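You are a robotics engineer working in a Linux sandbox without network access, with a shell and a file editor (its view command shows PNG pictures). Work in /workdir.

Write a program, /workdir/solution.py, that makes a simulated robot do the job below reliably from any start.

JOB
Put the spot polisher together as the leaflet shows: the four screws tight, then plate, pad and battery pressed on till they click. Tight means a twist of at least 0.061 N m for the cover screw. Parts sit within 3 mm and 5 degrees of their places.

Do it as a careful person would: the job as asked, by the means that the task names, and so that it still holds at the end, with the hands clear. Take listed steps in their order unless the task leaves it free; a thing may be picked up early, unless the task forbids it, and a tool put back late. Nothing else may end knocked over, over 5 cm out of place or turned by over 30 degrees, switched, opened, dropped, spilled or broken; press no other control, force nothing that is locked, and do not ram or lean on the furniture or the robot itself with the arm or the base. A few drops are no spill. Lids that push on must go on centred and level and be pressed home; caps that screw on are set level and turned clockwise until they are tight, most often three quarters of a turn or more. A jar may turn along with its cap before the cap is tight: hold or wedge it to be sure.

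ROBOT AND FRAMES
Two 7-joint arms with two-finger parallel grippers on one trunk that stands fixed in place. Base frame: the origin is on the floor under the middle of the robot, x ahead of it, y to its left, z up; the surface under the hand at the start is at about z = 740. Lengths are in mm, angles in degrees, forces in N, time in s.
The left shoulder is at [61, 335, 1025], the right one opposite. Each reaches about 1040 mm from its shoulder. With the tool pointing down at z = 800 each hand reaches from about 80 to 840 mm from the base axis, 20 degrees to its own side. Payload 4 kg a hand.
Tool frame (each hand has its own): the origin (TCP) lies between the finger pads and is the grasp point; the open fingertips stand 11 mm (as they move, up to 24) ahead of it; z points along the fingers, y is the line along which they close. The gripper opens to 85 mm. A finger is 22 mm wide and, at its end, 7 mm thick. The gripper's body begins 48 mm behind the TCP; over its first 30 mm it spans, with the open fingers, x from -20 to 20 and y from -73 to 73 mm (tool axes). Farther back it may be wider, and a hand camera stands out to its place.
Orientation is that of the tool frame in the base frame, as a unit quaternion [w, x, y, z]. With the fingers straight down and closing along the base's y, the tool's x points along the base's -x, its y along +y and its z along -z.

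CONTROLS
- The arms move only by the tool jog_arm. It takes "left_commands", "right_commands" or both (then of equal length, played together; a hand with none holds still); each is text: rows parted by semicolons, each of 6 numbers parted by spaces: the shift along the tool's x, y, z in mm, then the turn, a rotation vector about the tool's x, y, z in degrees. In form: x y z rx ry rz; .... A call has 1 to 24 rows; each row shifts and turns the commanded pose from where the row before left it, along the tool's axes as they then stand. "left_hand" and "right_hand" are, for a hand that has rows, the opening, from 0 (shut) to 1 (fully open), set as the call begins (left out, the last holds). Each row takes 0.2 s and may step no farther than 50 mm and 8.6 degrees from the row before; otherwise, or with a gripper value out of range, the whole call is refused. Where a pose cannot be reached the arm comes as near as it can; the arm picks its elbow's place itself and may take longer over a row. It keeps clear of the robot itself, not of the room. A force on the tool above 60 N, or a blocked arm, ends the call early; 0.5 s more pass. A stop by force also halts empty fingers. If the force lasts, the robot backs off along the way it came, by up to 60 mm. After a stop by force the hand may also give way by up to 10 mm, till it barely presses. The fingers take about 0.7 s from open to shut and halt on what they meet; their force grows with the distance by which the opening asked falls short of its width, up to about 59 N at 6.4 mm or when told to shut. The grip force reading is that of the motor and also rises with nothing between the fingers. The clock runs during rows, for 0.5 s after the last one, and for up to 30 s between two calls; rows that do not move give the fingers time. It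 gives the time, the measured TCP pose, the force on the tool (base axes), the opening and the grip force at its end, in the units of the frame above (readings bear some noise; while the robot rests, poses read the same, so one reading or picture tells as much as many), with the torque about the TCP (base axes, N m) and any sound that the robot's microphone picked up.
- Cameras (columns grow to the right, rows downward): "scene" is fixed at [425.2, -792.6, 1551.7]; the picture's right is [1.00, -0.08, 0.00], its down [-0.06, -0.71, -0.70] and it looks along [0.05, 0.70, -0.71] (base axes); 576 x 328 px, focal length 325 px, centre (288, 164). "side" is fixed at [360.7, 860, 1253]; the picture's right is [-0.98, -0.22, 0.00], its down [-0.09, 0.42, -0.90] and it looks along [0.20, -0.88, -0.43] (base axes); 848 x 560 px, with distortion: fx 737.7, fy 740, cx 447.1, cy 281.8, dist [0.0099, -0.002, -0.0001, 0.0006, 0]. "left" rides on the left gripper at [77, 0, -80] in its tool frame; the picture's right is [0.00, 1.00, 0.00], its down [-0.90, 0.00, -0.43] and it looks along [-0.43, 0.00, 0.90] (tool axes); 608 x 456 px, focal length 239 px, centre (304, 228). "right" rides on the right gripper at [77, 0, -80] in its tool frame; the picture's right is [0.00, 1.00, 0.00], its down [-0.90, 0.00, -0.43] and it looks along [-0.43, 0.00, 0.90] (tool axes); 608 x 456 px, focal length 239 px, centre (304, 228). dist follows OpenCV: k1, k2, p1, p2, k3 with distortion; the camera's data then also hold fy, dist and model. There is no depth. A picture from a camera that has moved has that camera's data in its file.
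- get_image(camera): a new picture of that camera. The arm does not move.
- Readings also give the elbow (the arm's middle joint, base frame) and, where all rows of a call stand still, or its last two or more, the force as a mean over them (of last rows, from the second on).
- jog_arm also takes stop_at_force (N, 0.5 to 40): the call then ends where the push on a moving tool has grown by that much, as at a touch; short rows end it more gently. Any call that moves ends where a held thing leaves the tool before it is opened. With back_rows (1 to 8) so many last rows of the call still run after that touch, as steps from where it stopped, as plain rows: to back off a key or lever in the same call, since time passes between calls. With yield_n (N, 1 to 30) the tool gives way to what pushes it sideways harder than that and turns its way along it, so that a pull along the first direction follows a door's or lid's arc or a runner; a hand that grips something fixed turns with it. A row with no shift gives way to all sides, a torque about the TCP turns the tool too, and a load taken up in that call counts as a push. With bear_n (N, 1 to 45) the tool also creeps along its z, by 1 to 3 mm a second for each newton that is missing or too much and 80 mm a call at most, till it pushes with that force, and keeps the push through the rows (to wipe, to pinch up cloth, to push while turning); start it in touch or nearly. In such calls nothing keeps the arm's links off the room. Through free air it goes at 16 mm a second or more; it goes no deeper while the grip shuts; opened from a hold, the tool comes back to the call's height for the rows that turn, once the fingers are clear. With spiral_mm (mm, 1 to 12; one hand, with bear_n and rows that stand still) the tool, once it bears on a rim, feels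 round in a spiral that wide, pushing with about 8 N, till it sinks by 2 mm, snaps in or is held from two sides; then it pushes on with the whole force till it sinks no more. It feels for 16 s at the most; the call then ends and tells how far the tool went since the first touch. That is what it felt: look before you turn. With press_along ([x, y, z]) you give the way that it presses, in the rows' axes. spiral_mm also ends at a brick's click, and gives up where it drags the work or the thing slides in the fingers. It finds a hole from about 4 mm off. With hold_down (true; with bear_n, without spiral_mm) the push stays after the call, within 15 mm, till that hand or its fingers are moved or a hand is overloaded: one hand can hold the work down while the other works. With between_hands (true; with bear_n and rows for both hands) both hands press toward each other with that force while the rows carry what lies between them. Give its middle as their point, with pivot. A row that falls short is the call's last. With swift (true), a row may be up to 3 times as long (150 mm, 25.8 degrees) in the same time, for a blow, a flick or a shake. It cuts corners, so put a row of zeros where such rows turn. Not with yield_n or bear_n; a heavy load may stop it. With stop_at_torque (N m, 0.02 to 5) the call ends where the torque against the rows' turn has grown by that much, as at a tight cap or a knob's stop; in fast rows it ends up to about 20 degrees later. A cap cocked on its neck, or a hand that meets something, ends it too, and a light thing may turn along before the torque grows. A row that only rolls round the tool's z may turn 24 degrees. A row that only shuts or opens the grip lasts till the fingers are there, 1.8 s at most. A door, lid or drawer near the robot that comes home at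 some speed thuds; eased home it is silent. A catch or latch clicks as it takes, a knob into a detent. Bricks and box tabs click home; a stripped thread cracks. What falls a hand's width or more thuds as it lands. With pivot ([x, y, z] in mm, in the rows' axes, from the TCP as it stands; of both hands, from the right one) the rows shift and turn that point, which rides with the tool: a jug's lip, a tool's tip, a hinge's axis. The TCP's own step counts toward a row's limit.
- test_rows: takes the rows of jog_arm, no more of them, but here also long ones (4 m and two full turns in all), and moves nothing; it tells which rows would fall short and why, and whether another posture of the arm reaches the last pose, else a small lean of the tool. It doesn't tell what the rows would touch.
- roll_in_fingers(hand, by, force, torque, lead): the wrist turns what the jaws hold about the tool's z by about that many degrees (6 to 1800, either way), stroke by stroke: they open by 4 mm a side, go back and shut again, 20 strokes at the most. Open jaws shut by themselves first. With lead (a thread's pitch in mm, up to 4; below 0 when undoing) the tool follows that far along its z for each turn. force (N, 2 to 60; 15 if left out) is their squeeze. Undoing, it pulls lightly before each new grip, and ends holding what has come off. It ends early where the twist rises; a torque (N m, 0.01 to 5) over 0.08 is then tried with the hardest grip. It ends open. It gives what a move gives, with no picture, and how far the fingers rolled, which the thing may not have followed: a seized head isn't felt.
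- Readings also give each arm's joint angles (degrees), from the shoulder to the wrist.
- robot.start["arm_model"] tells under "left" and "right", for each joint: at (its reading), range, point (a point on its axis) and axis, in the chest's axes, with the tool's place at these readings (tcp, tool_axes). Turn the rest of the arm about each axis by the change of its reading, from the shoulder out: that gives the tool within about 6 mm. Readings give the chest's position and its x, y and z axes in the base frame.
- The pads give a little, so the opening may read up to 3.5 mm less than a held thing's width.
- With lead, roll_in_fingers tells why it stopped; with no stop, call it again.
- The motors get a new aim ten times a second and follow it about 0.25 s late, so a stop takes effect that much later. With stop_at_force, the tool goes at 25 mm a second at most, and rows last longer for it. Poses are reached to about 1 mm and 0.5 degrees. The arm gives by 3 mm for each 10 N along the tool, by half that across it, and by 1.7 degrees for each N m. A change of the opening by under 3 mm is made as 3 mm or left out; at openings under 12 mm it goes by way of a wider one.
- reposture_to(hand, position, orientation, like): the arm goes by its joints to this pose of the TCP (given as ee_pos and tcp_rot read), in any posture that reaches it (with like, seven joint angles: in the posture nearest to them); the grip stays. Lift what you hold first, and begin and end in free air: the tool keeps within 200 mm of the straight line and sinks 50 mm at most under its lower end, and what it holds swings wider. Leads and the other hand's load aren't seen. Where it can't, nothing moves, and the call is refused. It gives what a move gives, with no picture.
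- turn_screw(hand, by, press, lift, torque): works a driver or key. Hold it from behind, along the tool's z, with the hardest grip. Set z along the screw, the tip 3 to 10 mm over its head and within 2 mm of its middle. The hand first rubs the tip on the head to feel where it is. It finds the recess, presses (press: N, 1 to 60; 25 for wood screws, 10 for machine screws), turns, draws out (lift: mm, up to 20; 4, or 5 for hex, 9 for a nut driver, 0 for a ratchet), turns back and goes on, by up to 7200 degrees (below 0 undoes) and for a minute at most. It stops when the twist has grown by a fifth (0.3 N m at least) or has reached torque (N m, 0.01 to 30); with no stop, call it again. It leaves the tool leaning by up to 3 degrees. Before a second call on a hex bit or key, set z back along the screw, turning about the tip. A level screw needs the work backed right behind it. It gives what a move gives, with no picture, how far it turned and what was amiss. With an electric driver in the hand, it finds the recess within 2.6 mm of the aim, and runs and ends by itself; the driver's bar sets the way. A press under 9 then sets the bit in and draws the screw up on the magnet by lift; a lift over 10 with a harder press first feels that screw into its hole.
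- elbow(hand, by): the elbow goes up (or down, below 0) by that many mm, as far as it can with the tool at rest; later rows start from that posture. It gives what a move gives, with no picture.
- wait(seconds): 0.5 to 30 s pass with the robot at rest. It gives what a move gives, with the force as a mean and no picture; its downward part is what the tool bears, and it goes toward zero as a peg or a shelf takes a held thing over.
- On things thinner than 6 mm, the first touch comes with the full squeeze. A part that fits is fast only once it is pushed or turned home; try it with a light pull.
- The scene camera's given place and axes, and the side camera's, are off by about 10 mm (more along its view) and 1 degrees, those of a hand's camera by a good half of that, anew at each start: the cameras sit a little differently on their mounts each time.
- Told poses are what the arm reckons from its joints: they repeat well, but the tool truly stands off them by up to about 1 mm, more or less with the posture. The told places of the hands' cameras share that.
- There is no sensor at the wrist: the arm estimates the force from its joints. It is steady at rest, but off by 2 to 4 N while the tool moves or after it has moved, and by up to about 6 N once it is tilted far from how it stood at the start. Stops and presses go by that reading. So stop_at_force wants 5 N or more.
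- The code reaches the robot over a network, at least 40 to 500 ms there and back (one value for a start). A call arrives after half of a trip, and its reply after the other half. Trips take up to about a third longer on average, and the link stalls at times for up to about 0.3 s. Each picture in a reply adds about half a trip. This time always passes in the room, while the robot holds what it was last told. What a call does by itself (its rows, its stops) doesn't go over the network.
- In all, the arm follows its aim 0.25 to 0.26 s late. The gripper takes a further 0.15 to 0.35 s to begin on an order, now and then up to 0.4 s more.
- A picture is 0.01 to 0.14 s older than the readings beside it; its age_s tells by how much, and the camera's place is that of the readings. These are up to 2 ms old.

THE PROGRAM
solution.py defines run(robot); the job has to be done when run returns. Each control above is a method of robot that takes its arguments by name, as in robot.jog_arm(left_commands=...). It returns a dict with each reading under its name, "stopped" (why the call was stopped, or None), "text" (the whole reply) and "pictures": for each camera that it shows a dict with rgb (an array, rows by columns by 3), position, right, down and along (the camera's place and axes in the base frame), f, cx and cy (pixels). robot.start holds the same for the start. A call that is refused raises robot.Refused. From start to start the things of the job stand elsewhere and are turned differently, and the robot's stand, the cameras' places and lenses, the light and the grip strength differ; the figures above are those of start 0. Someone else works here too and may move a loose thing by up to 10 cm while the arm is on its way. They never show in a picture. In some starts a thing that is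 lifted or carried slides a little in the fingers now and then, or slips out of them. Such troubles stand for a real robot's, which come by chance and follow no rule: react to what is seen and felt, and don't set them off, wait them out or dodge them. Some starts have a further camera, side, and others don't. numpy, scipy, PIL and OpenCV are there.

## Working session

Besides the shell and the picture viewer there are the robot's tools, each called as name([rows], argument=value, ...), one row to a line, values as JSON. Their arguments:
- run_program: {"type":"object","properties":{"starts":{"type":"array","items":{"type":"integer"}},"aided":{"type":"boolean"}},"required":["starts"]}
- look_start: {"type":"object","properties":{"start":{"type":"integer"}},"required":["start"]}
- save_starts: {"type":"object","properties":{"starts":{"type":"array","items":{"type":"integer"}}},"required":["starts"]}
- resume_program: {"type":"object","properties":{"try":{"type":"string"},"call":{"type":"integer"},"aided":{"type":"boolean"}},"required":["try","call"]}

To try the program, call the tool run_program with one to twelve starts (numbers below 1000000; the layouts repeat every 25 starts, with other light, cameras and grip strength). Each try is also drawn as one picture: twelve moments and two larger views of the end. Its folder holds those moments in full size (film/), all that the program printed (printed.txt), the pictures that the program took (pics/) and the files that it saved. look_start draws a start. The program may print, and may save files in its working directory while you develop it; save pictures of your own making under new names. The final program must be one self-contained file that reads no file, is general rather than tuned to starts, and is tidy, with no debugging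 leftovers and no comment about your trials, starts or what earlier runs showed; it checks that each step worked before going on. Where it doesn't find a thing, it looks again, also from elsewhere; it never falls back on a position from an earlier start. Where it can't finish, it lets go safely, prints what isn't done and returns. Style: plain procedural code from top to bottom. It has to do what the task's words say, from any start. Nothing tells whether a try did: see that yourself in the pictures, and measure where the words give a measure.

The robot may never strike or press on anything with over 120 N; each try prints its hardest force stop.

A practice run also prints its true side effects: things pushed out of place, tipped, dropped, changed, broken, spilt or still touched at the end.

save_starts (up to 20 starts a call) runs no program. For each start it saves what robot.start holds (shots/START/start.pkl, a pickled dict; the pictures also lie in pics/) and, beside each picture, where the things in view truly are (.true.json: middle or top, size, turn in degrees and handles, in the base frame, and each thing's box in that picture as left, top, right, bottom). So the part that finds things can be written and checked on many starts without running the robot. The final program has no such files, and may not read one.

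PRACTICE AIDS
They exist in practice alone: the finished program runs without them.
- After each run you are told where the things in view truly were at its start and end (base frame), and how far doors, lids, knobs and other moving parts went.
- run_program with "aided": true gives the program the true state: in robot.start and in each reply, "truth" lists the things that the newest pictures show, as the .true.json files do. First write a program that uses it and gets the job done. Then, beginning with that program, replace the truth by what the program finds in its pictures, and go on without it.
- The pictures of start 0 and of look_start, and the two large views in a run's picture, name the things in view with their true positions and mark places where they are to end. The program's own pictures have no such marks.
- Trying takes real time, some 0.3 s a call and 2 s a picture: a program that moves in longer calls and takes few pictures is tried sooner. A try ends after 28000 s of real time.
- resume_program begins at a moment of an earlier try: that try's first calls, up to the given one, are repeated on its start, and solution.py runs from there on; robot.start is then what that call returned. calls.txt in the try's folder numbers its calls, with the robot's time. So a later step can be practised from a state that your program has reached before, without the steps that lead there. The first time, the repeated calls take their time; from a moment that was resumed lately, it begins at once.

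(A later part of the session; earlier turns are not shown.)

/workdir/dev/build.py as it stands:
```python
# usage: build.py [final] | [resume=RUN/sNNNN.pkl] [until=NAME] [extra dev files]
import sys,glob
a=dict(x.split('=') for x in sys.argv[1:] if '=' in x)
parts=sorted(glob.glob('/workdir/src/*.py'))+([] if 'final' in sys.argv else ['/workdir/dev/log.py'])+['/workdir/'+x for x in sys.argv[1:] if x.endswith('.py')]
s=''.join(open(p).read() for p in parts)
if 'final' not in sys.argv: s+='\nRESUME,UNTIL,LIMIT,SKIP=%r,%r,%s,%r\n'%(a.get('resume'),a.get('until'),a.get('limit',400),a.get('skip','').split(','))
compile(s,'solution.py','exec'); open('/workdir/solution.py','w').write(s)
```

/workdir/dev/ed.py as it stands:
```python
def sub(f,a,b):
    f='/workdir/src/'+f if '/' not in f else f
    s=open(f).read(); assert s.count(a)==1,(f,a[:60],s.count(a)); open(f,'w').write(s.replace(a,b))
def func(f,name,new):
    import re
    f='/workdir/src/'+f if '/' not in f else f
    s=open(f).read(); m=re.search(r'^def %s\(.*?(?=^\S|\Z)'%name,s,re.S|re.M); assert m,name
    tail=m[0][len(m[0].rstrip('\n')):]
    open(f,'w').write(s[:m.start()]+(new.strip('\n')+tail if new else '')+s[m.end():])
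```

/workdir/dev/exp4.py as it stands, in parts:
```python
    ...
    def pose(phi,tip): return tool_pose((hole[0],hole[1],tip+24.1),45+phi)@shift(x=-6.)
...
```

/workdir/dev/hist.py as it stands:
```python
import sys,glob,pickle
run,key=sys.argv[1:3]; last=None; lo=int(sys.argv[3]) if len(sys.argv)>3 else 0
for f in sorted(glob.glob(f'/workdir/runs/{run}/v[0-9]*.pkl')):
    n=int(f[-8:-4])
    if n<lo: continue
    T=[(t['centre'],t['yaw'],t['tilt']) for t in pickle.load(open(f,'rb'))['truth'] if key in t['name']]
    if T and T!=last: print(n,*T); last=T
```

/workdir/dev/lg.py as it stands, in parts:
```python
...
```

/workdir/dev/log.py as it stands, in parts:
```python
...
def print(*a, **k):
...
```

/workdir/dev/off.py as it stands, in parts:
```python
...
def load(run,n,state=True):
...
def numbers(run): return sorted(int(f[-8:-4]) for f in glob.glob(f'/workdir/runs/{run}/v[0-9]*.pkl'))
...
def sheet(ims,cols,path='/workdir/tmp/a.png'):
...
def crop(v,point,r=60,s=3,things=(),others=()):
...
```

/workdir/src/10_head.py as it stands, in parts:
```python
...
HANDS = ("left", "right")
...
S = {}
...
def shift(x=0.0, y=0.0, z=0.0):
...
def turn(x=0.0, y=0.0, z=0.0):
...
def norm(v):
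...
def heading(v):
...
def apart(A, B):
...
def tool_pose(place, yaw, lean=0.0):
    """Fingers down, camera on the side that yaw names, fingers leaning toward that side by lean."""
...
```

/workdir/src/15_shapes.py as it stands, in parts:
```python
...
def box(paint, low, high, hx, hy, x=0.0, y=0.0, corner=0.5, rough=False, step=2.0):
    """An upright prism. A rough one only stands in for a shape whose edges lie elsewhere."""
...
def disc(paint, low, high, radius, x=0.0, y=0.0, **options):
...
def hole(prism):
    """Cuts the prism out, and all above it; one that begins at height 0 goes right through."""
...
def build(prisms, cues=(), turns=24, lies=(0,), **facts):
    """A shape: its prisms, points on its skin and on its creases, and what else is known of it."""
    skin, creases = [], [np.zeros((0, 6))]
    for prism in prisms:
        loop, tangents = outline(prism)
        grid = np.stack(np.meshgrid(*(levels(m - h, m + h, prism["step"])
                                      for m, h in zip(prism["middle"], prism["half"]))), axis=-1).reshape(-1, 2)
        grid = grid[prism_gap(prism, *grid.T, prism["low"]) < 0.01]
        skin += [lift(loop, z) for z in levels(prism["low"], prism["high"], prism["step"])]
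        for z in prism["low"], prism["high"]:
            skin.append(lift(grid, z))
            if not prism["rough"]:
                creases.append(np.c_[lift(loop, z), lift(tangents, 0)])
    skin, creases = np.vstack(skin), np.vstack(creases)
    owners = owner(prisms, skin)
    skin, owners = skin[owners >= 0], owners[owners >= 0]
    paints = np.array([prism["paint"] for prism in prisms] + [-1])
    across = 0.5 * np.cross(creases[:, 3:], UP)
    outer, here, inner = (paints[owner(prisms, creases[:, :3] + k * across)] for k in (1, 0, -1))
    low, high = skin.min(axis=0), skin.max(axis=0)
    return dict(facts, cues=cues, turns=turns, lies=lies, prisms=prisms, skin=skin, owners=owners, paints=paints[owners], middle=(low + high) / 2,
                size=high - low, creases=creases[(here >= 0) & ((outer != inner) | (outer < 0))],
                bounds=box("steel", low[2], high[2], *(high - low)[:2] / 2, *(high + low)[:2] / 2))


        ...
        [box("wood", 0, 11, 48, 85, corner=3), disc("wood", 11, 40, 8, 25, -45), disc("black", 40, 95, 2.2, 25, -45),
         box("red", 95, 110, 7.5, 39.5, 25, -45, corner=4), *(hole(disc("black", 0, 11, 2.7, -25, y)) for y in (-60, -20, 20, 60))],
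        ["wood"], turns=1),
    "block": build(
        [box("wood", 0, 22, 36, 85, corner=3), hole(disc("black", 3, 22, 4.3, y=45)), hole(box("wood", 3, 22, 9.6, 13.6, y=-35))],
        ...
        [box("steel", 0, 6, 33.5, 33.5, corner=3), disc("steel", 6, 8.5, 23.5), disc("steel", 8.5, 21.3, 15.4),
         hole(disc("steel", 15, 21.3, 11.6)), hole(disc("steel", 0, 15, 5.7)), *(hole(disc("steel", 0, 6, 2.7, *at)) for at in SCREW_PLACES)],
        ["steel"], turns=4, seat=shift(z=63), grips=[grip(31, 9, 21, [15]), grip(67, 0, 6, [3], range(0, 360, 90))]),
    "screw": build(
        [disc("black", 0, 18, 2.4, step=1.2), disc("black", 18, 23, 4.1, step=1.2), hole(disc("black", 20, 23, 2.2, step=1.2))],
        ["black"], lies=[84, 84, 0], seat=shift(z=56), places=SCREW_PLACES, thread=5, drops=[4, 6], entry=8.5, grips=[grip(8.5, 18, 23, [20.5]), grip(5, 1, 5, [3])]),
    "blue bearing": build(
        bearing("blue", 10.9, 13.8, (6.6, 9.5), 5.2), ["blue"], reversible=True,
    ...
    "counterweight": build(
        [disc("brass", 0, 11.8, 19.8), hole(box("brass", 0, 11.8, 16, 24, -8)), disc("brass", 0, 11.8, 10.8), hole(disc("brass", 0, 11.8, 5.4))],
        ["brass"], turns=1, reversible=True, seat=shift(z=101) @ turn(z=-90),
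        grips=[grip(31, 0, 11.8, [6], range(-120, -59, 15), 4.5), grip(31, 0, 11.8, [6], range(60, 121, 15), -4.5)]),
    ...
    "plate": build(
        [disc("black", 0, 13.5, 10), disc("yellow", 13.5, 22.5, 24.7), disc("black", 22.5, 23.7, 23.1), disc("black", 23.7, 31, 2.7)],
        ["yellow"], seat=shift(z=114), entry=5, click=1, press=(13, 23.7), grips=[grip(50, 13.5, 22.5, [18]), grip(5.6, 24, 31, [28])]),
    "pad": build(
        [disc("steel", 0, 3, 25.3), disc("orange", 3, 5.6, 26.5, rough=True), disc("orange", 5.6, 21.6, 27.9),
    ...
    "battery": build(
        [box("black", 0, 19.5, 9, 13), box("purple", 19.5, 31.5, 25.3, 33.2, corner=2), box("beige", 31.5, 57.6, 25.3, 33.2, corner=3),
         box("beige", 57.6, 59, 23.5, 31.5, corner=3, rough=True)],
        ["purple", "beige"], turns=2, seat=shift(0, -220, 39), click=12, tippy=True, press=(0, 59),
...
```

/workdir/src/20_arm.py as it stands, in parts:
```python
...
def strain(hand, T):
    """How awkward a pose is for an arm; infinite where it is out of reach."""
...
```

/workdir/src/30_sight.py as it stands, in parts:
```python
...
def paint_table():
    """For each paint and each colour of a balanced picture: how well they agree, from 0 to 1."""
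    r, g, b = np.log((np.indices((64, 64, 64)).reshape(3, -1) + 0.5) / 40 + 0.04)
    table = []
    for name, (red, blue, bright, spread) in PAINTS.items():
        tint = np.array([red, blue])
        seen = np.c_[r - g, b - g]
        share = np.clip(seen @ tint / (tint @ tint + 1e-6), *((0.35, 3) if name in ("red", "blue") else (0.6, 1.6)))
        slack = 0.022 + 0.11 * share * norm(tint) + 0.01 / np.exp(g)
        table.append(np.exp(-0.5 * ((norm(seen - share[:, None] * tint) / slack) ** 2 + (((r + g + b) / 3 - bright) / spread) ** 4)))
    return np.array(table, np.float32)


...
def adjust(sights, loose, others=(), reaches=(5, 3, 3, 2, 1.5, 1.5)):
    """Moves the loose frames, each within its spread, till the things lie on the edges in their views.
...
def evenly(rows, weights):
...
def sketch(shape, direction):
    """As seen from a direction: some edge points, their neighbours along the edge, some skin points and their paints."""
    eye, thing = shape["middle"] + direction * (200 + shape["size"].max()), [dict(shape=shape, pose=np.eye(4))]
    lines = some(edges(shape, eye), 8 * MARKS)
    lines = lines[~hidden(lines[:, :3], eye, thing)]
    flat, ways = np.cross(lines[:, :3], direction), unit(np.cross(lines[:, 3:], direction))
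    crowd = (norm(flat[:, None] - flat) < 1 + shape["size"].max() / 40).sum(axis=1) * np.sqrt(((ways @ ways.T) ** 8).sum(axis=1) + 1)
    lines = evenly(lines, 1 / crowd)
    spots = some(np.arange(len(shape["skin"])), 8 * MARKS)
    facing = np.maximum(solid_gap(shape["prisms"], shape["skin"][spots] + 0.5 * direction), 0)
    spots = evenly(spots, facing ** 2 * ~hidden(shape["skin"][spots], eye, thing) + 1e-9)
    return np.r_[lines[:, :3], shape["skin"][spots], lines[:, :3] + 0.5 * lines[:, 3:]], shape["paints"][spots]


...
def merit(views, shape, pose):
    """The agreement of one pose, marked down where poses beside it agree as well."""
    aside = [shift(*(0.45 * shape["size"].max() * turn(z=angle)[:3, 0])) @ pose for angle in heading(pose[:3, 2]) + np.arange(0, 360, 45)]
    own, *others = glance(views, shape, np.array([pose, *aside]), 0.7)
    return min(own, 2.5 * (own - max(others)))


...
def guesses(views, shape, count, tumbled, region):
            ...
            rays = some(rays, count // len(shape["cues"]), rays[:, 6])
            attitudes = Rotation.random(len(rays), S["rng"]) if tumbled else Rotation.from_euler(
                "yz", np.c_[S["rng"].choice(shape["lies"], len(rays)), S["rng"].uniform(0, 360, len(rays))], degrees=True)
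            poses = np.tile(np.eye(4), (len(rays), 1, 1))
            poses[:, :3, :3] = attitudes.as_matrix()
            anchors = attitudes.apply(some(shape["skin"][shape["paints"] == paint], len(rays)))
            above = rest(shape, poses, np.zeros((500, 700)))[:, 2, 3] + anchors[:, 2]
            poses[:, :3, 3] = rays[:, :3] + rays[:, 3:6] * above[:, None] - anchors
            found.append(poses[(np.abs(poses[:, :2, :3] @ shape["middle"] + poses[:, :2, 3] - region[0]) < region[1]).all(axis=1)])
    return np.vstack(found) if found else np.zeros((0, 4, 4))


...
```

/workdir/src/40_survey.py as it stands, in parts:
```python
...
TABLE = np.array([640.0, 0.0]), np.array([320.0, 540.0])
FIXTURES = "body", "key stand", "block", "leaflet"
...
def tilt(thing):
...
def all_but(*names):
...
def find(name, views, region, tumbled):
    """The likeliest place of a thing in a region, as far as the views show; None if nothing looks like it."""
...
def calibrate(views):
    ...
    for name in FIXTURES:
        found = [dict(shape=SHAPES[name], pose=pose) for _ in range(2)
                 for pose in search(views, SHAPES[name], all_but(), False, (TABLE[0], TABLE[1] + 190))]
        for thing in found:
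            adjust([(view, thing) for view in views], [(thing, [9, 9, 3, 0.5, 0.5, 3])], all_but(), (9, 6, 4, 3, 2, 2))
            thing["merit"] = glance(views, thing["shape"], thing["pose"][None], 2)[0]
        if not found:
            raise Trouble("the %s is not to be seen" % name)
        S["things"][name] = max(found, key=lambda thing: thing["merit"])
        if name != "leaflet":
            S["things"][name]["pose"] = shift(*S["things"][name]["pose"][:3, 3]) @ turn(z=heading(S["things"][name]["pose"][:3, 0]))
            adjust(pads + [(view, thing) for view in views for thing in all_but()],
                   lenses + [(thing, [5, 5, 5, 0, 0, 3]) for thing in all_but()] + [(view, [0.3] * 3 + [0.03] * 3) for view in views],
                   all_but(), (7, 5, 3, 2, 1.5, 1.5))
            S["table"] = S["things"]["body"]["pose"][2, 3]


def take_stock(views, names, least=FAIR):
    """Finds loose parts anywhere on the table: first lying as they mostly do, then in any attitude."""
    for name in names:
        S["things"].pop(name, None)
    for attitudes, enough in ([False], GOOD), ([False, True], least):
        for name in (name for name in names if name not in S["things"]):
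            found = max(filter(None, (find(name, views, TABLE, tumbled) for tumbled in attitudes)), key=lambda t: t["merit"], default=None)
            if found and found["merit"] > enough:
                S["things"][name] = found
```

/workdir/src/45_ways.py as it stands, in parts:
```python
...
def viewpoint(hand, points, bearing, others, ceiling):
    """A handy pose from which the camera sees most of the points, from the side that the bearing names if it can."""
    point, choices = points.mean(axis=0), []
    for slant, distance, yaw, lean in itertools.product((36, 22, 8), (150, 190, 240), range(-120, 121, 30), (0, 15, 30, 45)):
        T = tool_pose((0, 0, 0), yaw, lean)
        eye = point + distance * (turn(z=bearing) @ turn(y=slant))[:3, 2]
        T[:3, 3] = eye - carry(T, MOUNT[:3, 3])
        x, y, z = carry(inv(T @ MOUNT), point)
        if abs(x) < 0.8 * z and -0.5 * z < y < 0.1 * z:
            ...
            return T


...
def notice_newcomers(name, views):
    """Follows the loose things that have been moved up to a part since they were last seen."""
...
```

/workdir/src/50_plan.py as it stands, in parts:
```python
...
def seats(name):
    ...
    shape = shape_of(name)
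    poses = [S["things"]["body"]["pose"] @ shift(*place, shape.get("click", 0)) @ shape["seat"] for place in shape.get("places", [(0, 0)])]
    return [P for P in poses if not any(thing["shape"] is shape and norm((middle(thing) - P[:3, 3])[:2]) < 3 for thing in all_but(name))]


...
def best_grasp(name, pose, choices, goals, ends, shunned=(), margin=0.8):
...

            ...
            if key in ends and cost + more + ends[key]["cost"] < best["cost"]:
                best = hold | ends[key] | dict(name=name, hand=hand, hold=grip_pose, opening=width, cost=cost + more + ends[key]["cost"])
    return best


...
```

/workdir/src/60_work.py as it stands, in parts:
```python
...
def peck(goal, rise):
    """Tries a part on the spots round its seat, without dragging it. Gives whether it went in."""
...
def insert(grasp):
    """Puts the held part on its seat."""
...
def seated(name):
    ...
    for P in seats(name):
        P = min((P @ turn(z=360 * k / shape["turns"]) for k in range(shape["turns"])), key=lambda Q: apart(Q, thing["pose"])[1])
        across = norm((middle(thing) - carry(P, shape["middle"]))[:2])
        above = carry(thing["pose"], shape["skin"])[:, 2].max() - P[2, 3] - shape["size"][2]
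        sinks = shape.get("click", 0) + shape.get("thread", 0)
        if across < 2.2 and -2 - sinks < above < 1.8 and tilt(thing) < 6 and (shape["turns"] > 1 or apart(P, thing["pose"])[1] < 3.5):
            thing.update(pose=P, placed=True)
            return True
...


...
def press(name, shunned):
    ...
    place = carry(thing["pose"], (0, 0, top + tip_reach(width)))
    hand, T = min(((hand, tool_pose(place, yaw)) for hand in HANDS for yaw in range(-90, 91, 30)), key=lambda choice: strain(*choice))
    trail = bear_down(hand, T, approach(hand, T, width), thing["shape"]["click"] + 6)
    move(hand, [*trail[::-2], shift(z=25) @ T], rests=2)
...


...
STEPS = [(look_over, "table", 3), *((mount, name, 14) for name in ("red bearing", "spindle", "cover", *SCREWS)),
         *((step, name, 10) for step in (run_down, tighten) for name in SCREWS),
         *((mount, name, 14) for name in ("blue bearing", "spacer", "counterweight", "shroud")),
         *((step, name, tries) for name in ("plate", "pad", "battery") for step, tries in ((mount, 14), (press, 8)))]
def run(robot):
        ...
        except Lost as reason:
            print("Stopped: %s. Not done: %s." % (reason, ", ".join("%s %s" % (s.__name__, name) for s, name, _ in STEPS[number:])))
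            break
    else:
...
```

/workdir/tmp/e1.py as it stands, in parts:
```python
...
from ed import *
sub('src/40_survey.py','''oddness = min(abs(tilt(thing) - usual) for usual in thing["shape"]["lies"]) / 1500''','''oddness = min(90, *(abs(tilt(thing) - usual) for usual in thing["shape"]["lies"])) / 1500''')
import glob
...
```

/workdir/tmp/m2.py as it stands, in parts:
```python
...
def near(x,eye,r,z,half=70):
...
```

```bash
cd /workdir; cp -r src tmp/src_before_tidy; python3 - <<'EOF'
import sys; sys.path.insert(0,'dev')
from ed import *
sub('15_shapes.py','''    return dict(facts, cues=cues, turns=turns, lies=lies, prisms=prisms, skin=skin, owners=owners, paints=paints[owners], middle=(low + high) / 2,
                size=high - low, creases=creases[(here >= 0) & ((outer != inner) | (outer < 0))],
''','''    return dict(facts, cues=cues, turns=turns, lies=lies, prisms=prisms, skin=skin, owners=owners, paints=paints[owners],
                middle=(low + high) / 2, size=high - low, creases=creases[(here >= 0) & ((outer != inner) | (outer < 0))],
''')
sub('15_shapes.py','''    """A shape: its prisms, points on its skin and on its creases, and what else is known of it."""''',
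'''    """A shape: its prisms, points on its skin and on its creases, and what else is known of it.

    cues: the paints by which it is found; turns: how often it looks the same in a turn; lies: its usual tilts on a table;
    seat, places: where it belongs on the body; drops: from how far above that it may be let go;
    entry: under what height above its seat it has gone in; thread, click: how far it sinks when screwed in or pressed home;
    press: the opening and the height at which the fingertips press it; soft: the opening at which it is held.
    """''')
sub('15_shapes.py','''         box("red", 95, 110, 7.5, 39.5, 25, -45, corner=4), *(hole(disc("black", 0, 11, 2.7, -25, y)) for y in (-60, -20, 20, 60))],
''','''         box("red", 95, 110, 7.5, 39.5, 25, -45, corner=4),
         *(hole(disc("black", 0, 11, 2.7, -25, y)) for y in (-60, -20, 20, 60))],
''')
sub('15_shapes.py','''hole(disc("steel", 0, 15, 5.7)), *(hole''','''hole(disc("steel", 0, 15, 5.7)),
         *(hole''')
sub('15_shapes.py','''entry=8.5, grips''','''entry=8.5,
        grips''')
sub('15_shapes.py','''disc("brass", 0, 11.8, 10.8), hole''','''disc("brass", 0, 11.8, 10.8),
         hole''')
sub('15_shapes.py','''disc("black", 22.5, 23.7, 23.1), disc''','''disc("black", 22.5, 23.7, 23.1),
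         disc''')
sub('15_shapes.py','''press=(13, 23.7), grips''','''press=(13, 23.7),
        grips''')
sub('15_shapes.py','''corner=2), box("beige", 31.5, 57.6, 25.3, 33.2, corner=3),
         box("beige"''','''corner=2),
         box("beige", 31.5, 57.6, 25.3, 33.2, corner=3), box("beige"''')
sub('30_sight.py','''        table.append(np.exp(-0.5 * ((norm(seen - share[:, None] * tint) / slack) ** 2 + (((r + g + b) / 3 - bright) / spread) ** 4)))
''','''        misfit = (norm(seen - share[:, None] * tint) / slack) ** 2 + (((r + g + b) / 3 - bright) / spread) ** 4
        table.append(np.exp(-0.5 * misfit))
''')
sub('30_sight.py','''    crowd = (norm(flat[:, None] - flat) < 1 + shape["size"].max() / 40).sum(axis=1) * np.sqrt(((ways @ ways.T) ** 8).sum(axis=1) + 1)
    lines = evenly(lines, 1 / crowd)
''','''    near, parallel = norm(flat[:, None] - flat) < 1 + shape["size"].max() / 40, (ways @ ways.T) ** 8
    lines = evenly(lines, 1 / (near.sum(axis=1) * np.sqrt(parallel.sum(axis=1) + 1)))
''')
sub('30_sight.py','''    aside = [shift(*(0.45 * shape["size"].max() * turn(z=angle)[:3, 0])) @ pose for angle in heading(pose[:3, 2]) + np.arange(0, 360, 45)]
''','''    bearings = heading(pose[:3, 2]) + np.arange(0, 360, 45)
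    aside = [shift(*0.45 * shape["size"].max() * turn(z=angle)[:3, 0]) @ pose for angle in bearings]
''')
sub('30_sight.py','''            found.append(poses[(np.abs(poses[:, :2, :3] @ shape["middle"] + poses[:, :2, 3] - region[0]) < region[1]).all(axis=1)])
''','''            middles = poses[:, :2, :3] @ shape["middle"] + poses[:, :2, 3]
            found.append(poses[(np.abs(middles - region[0]) < region[1]).all(axis=1)])
''')
sub('40_survey.py','''        S["things"][name] = max(found, key=lambda thing: thing["merit"])
        if name != "leaflet":
            S["things"][name]["pose"] = shift(*S["things"][name]["pose"][:3, 3]) @ turn(z=heading(S["things"][name]["pose"][:3, 0]))
            adjust(pads + [(view, thing) for view in views for thing in all_but()],
                   lenses + [(thing, [5, 5, 5, 0, 0, 3]) for thing in all_but()] + [(view, [0.3] * 3 + [0.03] * 3) for view in views],
                   all_but(), (7, 5, 3, 2, 1.5, 1.5))
''','''        fixture = S["things"][name] = max(found, key=lambda thing: thing["merit"])
        if name != "leaflet":
            fixture["pose"] = shift(*fixture["pose"][:3, 3]) @ turn(z=heading(fixture["pose"][:3, 0]))
            loose = [(thing, [5, 5, 5, 0, 0, 3]) for thing in all_but()] + [(view, [0.3] * 3 + [0.03] * 3) for view in views]
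            adjust(pads + list(itertools.product(views, all_but())), lenses + loose, all_but(), (7, 5, 3, 2, 1.5, 1.5))
''')
sub('40_survey.py','''            found = max(filter(None, (find(name, views, TABLE, tumbled) for tumbled in attitudes)), key=lambda t: t["merit"], default=None)
            if found and found["merit"] > enough:
                S["things"][name] = found
''','''            found = [find(name, views, TABLE, tumbled) for tumbled in attitudes]
            found = [thing for thing in found if thing and thing["merit"] > enough]
            if found:
                S["things"][name] = max(found, key=lambda thing: thing["merit"])
''')
sub('45_ways.py','''    for slant, distance, yaw, lean in itertools.product((36, 22, 8), (150, 190, 240), range(-120, 121, 30), (0, 15, 30, 45)):
''','''    for slant, distance, yaw, lean in itertools.product((36, 22, 8), (150, 190, 240), range(-120, 121, 30), (0, 15, 30, 45)):
''')
sub('50_plan.py','''    poses = [S["things"]["body"]["pose"] @ shift(*place, shape.get("click", 0)) @ shape["seat"] for place in shape.get("places", [(0, 0)])]
    return [P for P in poses if not any(thing["shape"] is shape and norm((middle(thing) - P[:3, 3])[:2]) < 3 for thing in all_but(name))]
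''','''    twins = [middle(thing)[:2] for thing in all_but(name) if thing["shape"] is shape]
    poses = [S["things"]["body"]["pose"] @ shift(*place, shape.get("click", 0)) @ shape["seat"]
             for place in shape.get("places", [(0, 0)])]
    return [P for P in poses if all(norm(twin - P[:2, 3]) > 3 for twin in twins)]
''')
sub('50_plan.py','''                best = hold | ends[key] | dict(name=name, hand=hand, hold=grip_pose, opening=width, cost=cost + more + ends[key]["cost"])
''','''                cost += more + ends[key]["cost"]
                best = hold | ends[key] | dict(name=name, hand=hand, hold=grip_pose, opening=width, cost=cost)
''')
sub('60_work.py','''        P = min((P @ turn(z=360 * k / shape["turns"]) for k in range(shape["turns"])), key=lambda Q: apart(Q, thing["pose"])[1])
''','''        P = min((P @ turn(z=360 * k / shape["turns"]) for k in range(shape["turns"])), key=lambda Q: apart(Q, thing["pose"])[1])
''')
sub('60_work.py','''        if across < 2.2 and -2 - sinks < above < 1.8 and tilt(thing) < 6 and (shape["turns"] > 1 or apart(P, thing["pose"])[1] < 3.5):
''','''        aligned = tilt(thing) < 6 and (shape["turns"] > 1 or apart(P, thing["pose"])[1] < 3.5)
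        if across < 2.2 and -2 - sinks < above < 1.8 and aligned:
''')
sub('60_work.py','''    hand, T = min(((hand, tool_pose(place, yaw)) for hand in HANDS for yaw in range(-90, 91, 30)), key=lambda choice: strain(*choice))
''','''    choices = [(hand, tool_pose(place, yaw)) for hand in HANDS for yaw in range(-90, 91, 30)]
    hand, T = min(choices, key=lambda choice: strain(*choice))
''')
sub('60_work.py','''            print("Stopped: %s. Not done: %s." % (reason, ", ".join("%s %s" % (s.__name__, name) for s, name, _ in STEPS[number:])))
''','''            undone = ["%s %s" % (left.__name__.replace("_", " "), name) for left, name, _ in STEPS[number:]]
            print("Stopped: %s. Not done: %s." % (reason, ", ".join(undone)))
''')
EOF
awk 'length>130{print FILENAME": "FNR": "$0}' src/*.py
```

```text
src/45_ways.py: 97:         adjust([(view, S["things"][name]) for name in FIXTURES[:3]], [(view, [0.8, 0.8, 0.6, 0, 0, 0])], all_but(), (4, 2, 1.5, 1.5))
```

```bash
cd /workdir; python3 - <<'EOF'
import sys; sys.path.insert(0,'dev')
from ed import *
sub('45_ways.py','''        adjust([(view, S["things"][name]) for name in FIXTURES[:3]], [(view, [0.8, 0.8, 0.6, 0, 0, 0])], all_but(), (4, 2, 1.5, 1.5))
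''','''        sights = [(view, S["things"][name]) for name in FIXTURES[:3]]
        adjust(sights, [(view, [0.8, 0.8, 0.6, 0, 0, 0])], all_but(), (4, 2, 1.5, 1.5))
''')
EOF
python3 dev/build.py limit=900
```

```text
(no output)
```

run_program(starts=[130,137,147,134], aided=true)

```text
start 130: the program ran to its end; ended at 2199 s after 1004 calls; force stops 0; side effects: none; picture: runs/037_start130/film.png
truly, at the start (base frame, mm): small red bearing middle [522.0, 374.0, 746.0], turned 161.0 degrees; spindle gear middle [453.0, -355.0, 755.0], turned -72.0 degrees; gear cover middle [534.0, 220.0, 751.0], turned 18.0 degrees; large blue bearing middle [690.0, -42.0, 747.0], turned 18.0 degrees; spindle spacer middle [771.0, -37.0, 744.0], turned -20.0 degrees; brass counterweight middle [432.0, 0.0, 746.0], turned 9.0 degrees; head shroud middle [718.0, 138.0, 761.0], turned -141.0 degrees; cover screw middle [387.0, -184.0, 743.0], turned 155.0 degrees; cover screw middle [799.0, -304.0, 743.0], turned -51.0 degrees; cover screw middle [712.0, -288.0, 754.0], turned 125.0 degrees; cover screw middle [411.0, -66.0, 743.0], turned -104.0 degrees; backing plate middle [642.0, -257.0, 755.0], turned 130.0 degrees; spot pad middle [709.0, 325.0, 751.0], turned -5.0 degrees; slim battery pack middle [756.0, -408.0, 769.0], turned -151.0 degrees; tee hex key middle [605.0, -345.0, 797.0], turned -90.0 degrees
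truly, at the end (base frame, mm): small red bearing middle [580.0, 90.0, 788.0], turned 149.0 degrees; spindle gear middle [580.0, 90.0, 825.0], turned 22.0 degrees; gear cover middle [580.0, 90.0, 814.0], turned 90.0 degrees; large blue bearing middle [580.0, 90.0, 825.0], turned -14.0 degrees; spindle spacer middle [580.0, 90.0, 836.0], turned 6.0 degrees; brass counterweight middle [580.0, 85.0, 847.0], turned -90.0 degrees; head shroud middle [580.0, 90.0, 830.0], turned 127.0 degrees; cover screw middle [607.0, 63.0, 802.0], turned -78.0 degrees; cover screw middle [553.0, 117.0, 802.0], turned 89.0 degrees; cover screw middle [607.0, 117.0, 802.0], turned 110.0 degrees; cover screw middle [553.0, 63.0, 802.0], turned 132.0 degrees; backing plate middle [580.0, 90.0, 869.0], turned 152.0 degrees; spot pad middle [580.0, 90.0, 889.0], turned 90.0 degrees; slim battery pack middle [580.0, -130.0, 809.0], turned -90.0 degrees; tee hex key middle [605.0, -345.0, 797.0], turned -90.0 degrees
the spindle slipped out; trying again
The spot polisher is assembled.

start 137: the program ran to its end; ended at 1922 s after 828 calls; force stops 0; side effects: none; picture: runs/037_start137/film.png
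truly, at the start (base frame, mm): small red bearing middle [766.0, 120.0, 746.0], turned 45.0 degrees; spindle gear middle [601.0, -195.0, 791.0], turned -117.0 degrees; gear cover middle [472.0, 340.0, 751.0], turned -4.0 degrees; large blue bearing middle [752.0, 175.0, 747.0], turned 176.0 degrees; spindle spacer middle [506.0, 247.0, 744.0], turned 13.0 degrees; brass counterweight middle [721.0, 412.0, 746.0], turned 150.0 degrees; head shroud middle [728.0, -79.0, 761.0], turned -100.0 degrees; cover screw middle [755.0, -330.0, 743.0], turned 15.0 degrees; cover screw middle [667.0, -331.0, 743.0], turned -19.0 degrees; cover screw middle [495.0, -106.0, 743.0], turned 145.0 degrees; cover screw middle [501.0, -232.0, 743.0], turned 45.0 degrees; backing plate middle [803.0, -232.0, 755.0], turned -15.0 degrees; spot pad middle [698.0, 93.0, 751.0], turned 143.0 degrees; slim battery pack middle [421.0, -100.0, 769.0], turned 161.0 degrees; tee hex key middle [605.0, -295.0, 797.0], turned -90.0 degrees
truly, at the end (base frame, mm): small red bearing middle [581.0, 140.0, 788.0], turned 114.0 degrees; spindle gear middle [581.0, 140.0, 825.0], turned -73.0 degrees; gear cover middle [580.0, 140.0, 814.0], turned -180.0 degrees; large blue bearing middle [581.0, 140.0, 825.0], turned -159.0 degrees; spindle spacer middle [581.0, 140.0, 836.0], turned 19.0 degrees; brass counterweight middle [581.0, 135.0, 847.0], turned -91.0 degrees; head shroud middle [580.0, 139.0, 830.0], turned -42.0 degrees; cover screw middle [553.0, 113.0, 802.0], turned -141.0 degrees; cover screw middle [607.0, 113.0, 802.0], turned -139.0 degrees; cover screw middle [553.0, 167.0, 802.0], turned 165.0 degrees; cover screw middle [607.0, 167.0, 802.0], turned 6.0 degrees; backing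 plate middle [581.0, 140.0, 869.0], turned -37.0 degrees; spot pad middle [581.0, 140.0, 889.0], turned 26.0 degrees; slim battery pack middle [580.0, -80.0, 809.0], turned 90.0 degrees; tee hex key middle [605.0, -294.0, 797.0], turned -90.0 degrees
The spot polisher is assembled.

start 147: the program ran to its end; ended at 600 s after 284 calls; force stops 0; side effects: none; picture: runs/037_start147/film.png
truly, at the start (base frame, mm): small red bearing middle [759.0, 133.0, 746.0], turned 58.0 degrees; spindle gear middle [796.0, 12.0, 780.0], turned -54.0 degrees; gear cover middle [676.0, 131.0, 751.0], turned -160.0 degrees; large blue bearing middle [476.0, 16.0, 747.0], turned -90.0 degrees; spindle spacer middle [805.0, -202.0, 744.0], turned 175.0 degrees; brass counterweight middle [529.0, 204.0, 746.0], turned 64.0 degrees; head shroud middle [599.0, 296.0, 761.0], turned 54.0 degrees; cover screw middle [737.0, -14.0, 743.0], turned -2.0 degrees; cover screw middle [810.0, -272.0, 743.0], turned 18.0 degrees; cover screw middle [706.0, -341.0, 754.0], turned -151.0 degrees; cover screw middle [760.0, -185.0, 743.0], turned 17.0 degrees; backing plate middle [695.0, -82.0, 755.0], turned 149.0 degrees; spot pad middle [456.0, -139.0, 751.0], turned -8.0 degrees; slim battery pack middle [580.0, -495.0, 769.0], turned -78.0 degrees; tee hex key middle [605.0, -395.0, 797.0], turned -90.0 degrees
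truly, at the end (base frame, mm): 
the red bearing slipped out; trying again
Stopped: the red bearing is nowhere to be seen. Not done: mount red bearing, mount spindle, mount cover, mount screw 1, mount screw 2, mount screw 3, mount screw 4, run down screw 1, run down screw 2, run down screw 3, run down screw 4, tighten screw 1, tighten screw 2, tighten screw 3, tighten screw 4, mount blue bearing, mount spacer, mount counterweight, mount shroud, mount plate, press plate, mount pad, press pad, mount battery, press battery.

start 134: the program ran to its end; ended at 2587 s after 1155 calls; force stops 0; side effects: none; picture: runs/037_start134/film.png
truly, at the start (base frame, mm): small red bearing middle [663.0, 353.0, 746.0], turned -107.0 degrees; spindle gear middle [501.0, -171.0, 780.0], turned -27.0 degrees; gear cover middle [690.0, 424.0, 751.0], turned 7.0 degrees; large blue bearing middle [759.0, 275.0, 747.0], turned -16.0 degrees; spindle spacer middle [528.0, 102.0, 744.0], turned -113.0 degrees; brass counterweight middle [760.0, 148.0, 746.0], turned 136.0 degrees; head shroud middle [501.0, 247.0, 761.0], turned 95.0 degrees; cover screw middle [605.0, -335.0, 743.0], turned 18.0 degrees; cover screw middle [809.0, -74.0, 743.0], turned 4.0 degrees; cover screw middle [777.0, -305.0, 743.0], turned 84.0 degrees; backing plate middle [903.0, 369.0, 755.0], turned -16.0 degrees; spot pad middle [481.0, -19.0, 751.0], turned 147.0 degrees; slim battery pack middle [830.0, -194.0, 771.0], turned 162.0 degrees; tee hex key middle [655.0, -245.0, 797.0], turned -90.0 degrees
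truly, at the end (base frame, mm): small red bearing middle [630.0, 190.0, 788.0], turned 137.0 degrees; spindle gear middle [630.0, 190.0, 825.0], turned -35.0 degrees; gear cover middle [630.0, 190.0, 814.0], turned 90.0 degrees; large blue bearing middle [630.0, 189.0, 825.0], turned -85.0 degrees; spindle spacer middle [630.0, 189.0, 836.0], turned -134.0 degrees; brass counterweight middle [630.0, 185.0, 847.0], turned -92.0 degrees; head shroud middle [630.0, 190.0, 830.0], turned -171.0 degrees; cover screw middle [657.0, 163.0, 802.0], turned -163.0 degrees; cover screw middle [603.0, 217.0, 802.0], turned 42.0 degrees; cover screw middle [603.0, 163.0, 802.0], turned -54.0 degrees; cover screw middle [657.0, 217.0, 802.0], turned 33.0 degrees; backing plate middle [630.0, 190.0, 869.0], turned 47.0 degrees; spot pad middle [630.0, 190.0, 889.0], turned -127.0 degrees; slim battery pack middle [630.0, -30.0, 809.0], turned -90.0 degrees; tee hex key middle [655.0, -245.0, 797.0], turned -90.0 degrees
the screw 2 slipped out; trying again
the blue bearing does not go onto its seat; trying again
the pad slipped out; trying again
the fingers did not close on the pad as they should; trying again
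the fingers did not close on the pad as they should; trying again
the pad slipped out; trying again
the left arm was stopped: stopped in row 1 (left hand): the held thing left the tool; the commanded pose is now the measured one; trying again
the fingers did not close on the pad as they should; trying again
the fingers did not close on the pad as they should; trying again
the fingers did not close on the pad as they should; trying again
The spot polisher is assembled.
```

```bash
cd /workdir; python3 dev/lg.py 037_start147 0 100 | cut -c1-170; python3 dev/hist.py 037_start147 "red bearing" 0 | head; cut -c1-230 runs/037_start147/jogs.txt | awk '($1>=38 && $1<=46)'
```

```text
0 0 == look_over table
28 54 stock table 740.3 H [580.1 39.4 740.3] missing ['screw 4'] 0.84 0.77 0.67 0.79 0.74 0.74 0.78 0.74 0.72 0.78 0.67 0.66 0.66 55s
28 54 == mount red bearing
37 100  seen red bearing 3v 0.76 [758.9 132.9 745.9] t 0.0 yaw -133.4 | err [-0.1 -0.1 -0.1] T 0 yaw 58.0 3s
37 100  plan left STAGE w19 pitch10 lean10 x-0.3 d2.9 o39/31 c8.0 [440. -50. 740.8] 34s
42 140  took merit 0.63 w 17.9 g 51.4 short [0. -0. -0.] offset [-0.6 0.2 0.4]
43 143  STOP stopped in row 14 (left hand): the held thing left the tool; the commanded pose is now the measured one
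43 143 !! the red bearing slipped out; trying again
52 157  seen red bearing 3v 0.03 [441.7 -48.4 746.2] t 0.0 yaw -120.2 1s
78 204 stock table 740.3 H [580.1 39.4 740.3] missing ['red bearing'] 3s
84 218 stock table 740.3 H [580.1 39.4 740.3] missing ['red bearing'] 1s
93 238 stock table 740.3 H [580.1 39.4 740.3] missing ['red bearing'] 2s
5 ([759.0, 133.0, 746.0], 58.0, 0)
38 left 7 [12.6  5.1 10.5 -1.2  9.9 13.4] {'left_hand': 0.4588235294117647} aim0 [736.9 141.3 811.1] -> [749.3 135.2 801.9] F [-0.7, 0.9, 0.7] w 38.7 0.0 J [19. 62.  9. 50. -8. 58.  2.] 
40 left 7 [-0.1  0.3 35.3 -0.  -0.  -0. ] {'stop_at_force': 9.0} aim0 [749.5 135.  801.7] -> [756.  132.9 766.8] F [-1.1, 0.1, -0.2] w 38.7 0.1 J [19. 65.  9. 49. -9. 56.  2.] 
41 left 1 [0. 0. 0. 0. 0. 0.] {'left_hand': 0.0} aim0 [755.3 133.3 766.9] -> [756.1 133.  767.1] F [-1.1, 0.1, 0.1] w 17.9 51.8 J [19. 65.  9. 49. -8. 56.  2.] 
42 left 5 [  4.3   0.  -24.6   0.    0.    0. ] {} aim0 [755.3 133.3 766.9] -> [755.7 133.3 792.1] F [-0.5, -0.3, -0.8] w 17.9 51.4 J [19. 64.  9. 48. -8. 59.  1.] 
43 left 16 [-290.   222.   -38.4    2.3    0.   -13.2] {} aim0 [755.5 133.3 792. ] -> [438.2 -48.  810.7] F [-1.2, 0.0, 1.3] w 0.0 41.8 J [ 61.  42.  19.  95.  -8.  38. -42.] stopped in row 14 (left hand): the held thing left the 
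44 left 2 [  8.3  -0.1 -46.2   0.    0.    0. ] {} aim0 [438.2 -48.  810.7] -> [437.9 -48.1 857.5] F [-1.1, -0.2, 0.8] w 0.0 41.9 J [ 62.  38.  20.  92.  -7.  44. -42.] 
45 left 10 [ 13.1 -53.   66.8  -2.7  -9.7  29.8] {'left_hand': 1.0} aim0 [438.2 -48.  857.6] -> [462.4   2.2 793. ] F [-1.7, -0.9, -0.2] w 85.1 0.1 J [42. 45.  6. 90. -5. 46. -5.] 
```

```bash
cd /workdir; python3 dev/lg.py 037_start134 | awk '/== mount pad/{on=1} /== mount battery/{on=0} on' | grep -v "press aim" | cut -c1-170 | sed 's/ yaw [-0-9.]*//g; s/ [0-9]*s$//'; grep -n "left_hand': 0.376\|right_hand': 0.376" runs/037_start134/jogs.txt | cut -c1-230
```

```text
949 2226 == mount pad
957 2239  seen pad 3v 0.81 [480.2 -19.3 751.4] t 0.0 | err [-0.8 -0.3 0.4] T 0
957 2239  plan left w32 pitch0 lean0 x0.0 d8.8 o76/68 c1.7 [630. 189.6 879.8]
963 2254  took merit 0.93 w 34.0 g 9.9 short [0. 0. -0.] offset [-0.6 0.1 0.7]
964 2256  STOP stopped in row 5 (left hand): the held thing left the tool; the commanded pose is now the measured one
964 2256 !! the pad slipped out; trying again
973 2267  seen pad 3v 0.81 [509.8 20.5 751.6] t 0.0 | err [-0.2 -0.5 0.6] T 0
982 2280  seen pad 3v 0.76 [510. 20.1 751.4] t 0.0 | err [-0. -0.9 0.4] T 0
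982 2280  plan left w32 pitch0 lean0 x0.0 d8.8 o76/68 c1.7 [630. 189.6 879.8]
989 2296 !! the fingers did not close on the pad as they should; trying again
998 2308  seen pad 3v 0.70 [510.5 19.7 751.1] t 0.0 | err [-0.5 -0.3 0.1] T 0
998 2308  plan left w32 pitch0 lean0 x0.0 d8.8 o76/68 c1.7 [630. 189.6 879.8]
1005 2321 !! the fingers did not close on the pad as they should; trying again
1014 2333  seen pad 3v 0.81 [509.5 18.7 751.3] t 0.0 | err [-0.5 -1.3 0.3] T 0
1014 2333  plan left w32 pitch0 lean0 x0.0 d8.8 o76/68 c1.7 [630. 189.6 879.8]
1020 2348 !! the pad slipped out; trying again
1021 2349  STOP stopped in row 1 (left hand): the held thing left the tool; the commanded pose is now the measured one
1021 2349 !! the left arm was stopped: stopped in row 1 (left hand): the held thing left the tool; the commanded pose is now the measured one; trying again
1030 2362  seen pad 3v 0.78 [510.1 18.3 751.2] t 0.0 | err [0.1 0.3 0.2] T 0
1030 2362  plan left w32 pitch0 lean0 x0.0 d8.8 o76/68 c1.8 [630. 189.6 879.8]
1037 2377 !! the fingers did not close on the pad as they should; trying again
1046 2390  seen pad 3v 0.68 [509.8 17.9 751.] t 0.0 | err [-0.2 -0.1 0.] T 0
1046 2390  plan left w32 pitch0 lean0 x0.0 d6.3 o76/68 c1.5 [630. 189.6 879.8]
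1053 2404 !! the fingers did not close on the pad as they should; trying again
1062 2416  seen pad 3v 0.77 [509.9 17.5 751.1] t 0.0 | err [-0.1 -0.5 0.1] T 0
1062 2416  plan left w32 pitch0 lean0 x0.0 d8.8 o76/68 c2.1 [630. 189.6 879.8]
1070 2434 !! the fingers did not close on the pad as they should; trying again
1079 2447  seen pad 3v 0.74 [510. 18. 751.1] t 0.0 | err [-0. -1. 0.1] T 0
1079 2447  plan left w32 pitch0 lean0 x0.0 d8.8 o76/68 c2.3 [630. 189.6 879.8]
1085 2460  took merit 0.92 w 34.0 g 11.3 short [0. 0. 0.] offset [-0.8 -0.1 0.1]
1088 2468  hold slid [-0. -0. 0.] [0. 0. 0.] w 34.0 g 12.0 offset [0.3 1.2 -1.2] [630.4 192.1 905.3] t 0.0 | err [0.4 1.1 1.3] T 0
1089 2470  lower from 16 high 3.8 [0.9 -0.5] F [-0.6, -0.5, -0.2] STOPF
1097 2483  seen pad 3v 0.77 [629.8 189.5 890.7] t 0.7 | err [-0.2 -0.5 0.7] T 0
1097 2483 == press pad
1105 2498  heard snap
1112 2510  seen pad 3v 0.82 [630.3 189.3 889.8] t 0.6 | err [0.3 -0.7 0.8] T 0
764:962 left 1 [0. 0. 0. 0. 0. 0.] {'left_hand': 0.3764705882352941} aim0 [480.  -18.8 766.1] -> [480.4 -18.6 767.5] F [-0.4, 1.5, 3.4] w 34.0 9.8 J [ 52.  51.  22.  85. -23.  48. -60.] 
782:987 left 1 [0. 0. 0. 0. 0. 0.] {'left_hand': 0.3764705882352941} aim0 [509.9  20.1 766.1] -> [510.7  19.7 767.9] F [-0.3, 0.5, 4.5] w 32.8 18.1 J [35. 50.  1. 84. -1. 46.  6.] 
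794:1003 left 1 [0. 0. 0. 0. 0. 0.] {'left_hand': 0.3764705882352941} aim0 [509.8  19.8 765.8] -> [509.5  19.2 767.7] F [0.3, -0.4, 4.3] w 32.8 18.6 J [ 29.  50. -10.  84.  11.  46.  38.] 
806:1019 left 1 [0. 0. 0. 0. 0. 0.] {'left_hand': 0.3764705882352941} aim0 [510.2  19.  766. ] -> [510.3  18.9 768.7] F [-0.1, 2.1, 3.8] w 32.3 14.8 J [ 38.  50.   7.  85.  -8.  46. -24.] 
818:1035 left 1 [0. 0. 0. 0. 0. 0.] {'left_hand': 0.3764705882352941} aim0 [509.4  18.3 765.9] -> [509.8  18.  767.1] F [1.0, 0.4, 0.2] w 32.1 0.0 J [ 22.  52. -22.  84.  23.  48.  73.] 
830:1051 left 1 [0. 0. 0. 0. 0. 0.] {'left_hand': 0.3764705882352941} aim0 [509.8  17.4 768.2] -> [509.4  17.6 768.8] F [1.0, 1.2, -0.3] w 31.2 40.9 J [ 47.  51.  22.  85. -23.  48. -88.] 
843:1068 left 1 [0. 0. 0. 0. 0. 0.] {'left_hand': 0.3764705882352941} aim0 [509.3  17.8 765.8] -> [510.4  17.2 768.7] F [0.0, 1.3, 4.8] w 28.0 26.5 J [ 20.  53. -26.  83.  28.  50. 101.] 
855:1084 left 1 [0. 0. 0. 0. 0. 0.] {'left_hand': 0.3764705882352941} aim0 [509.1  18.4 765.7] -> [510.   18.  768.3] F [0.2, 0.1, 4.8] w 34.4 11.8 J [  53.   53.   33.   85.  -34.   52. -109.] 
```

```bash
cd /workdir; ls runs/037_start147/film; cat > tmp/p2.py <<'EOF'
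exec(open('dev/off.py').read())
run='037_start134'
ims=[]
for n in [m for m in numbers(run) if 1085<m<1090]+[985,1033,1049,1066]:
    n=min(numbers(run),key=lambda m:abs(m-n)); v=load(run,n); x=S['things']['pad']
    ims.append(crop(v,middle(x),100,2))
sheet(ims,5)
EOF
python3 tmp/p2.py
```

```text
00_0s.png
01_20s.png
02_46s.png
03_93s.png
04_153s.png
05_185s.png
06_238s.png
07_281s.png
08_357s.png
09_423s.png
10_523s.png
11_600s.png
```

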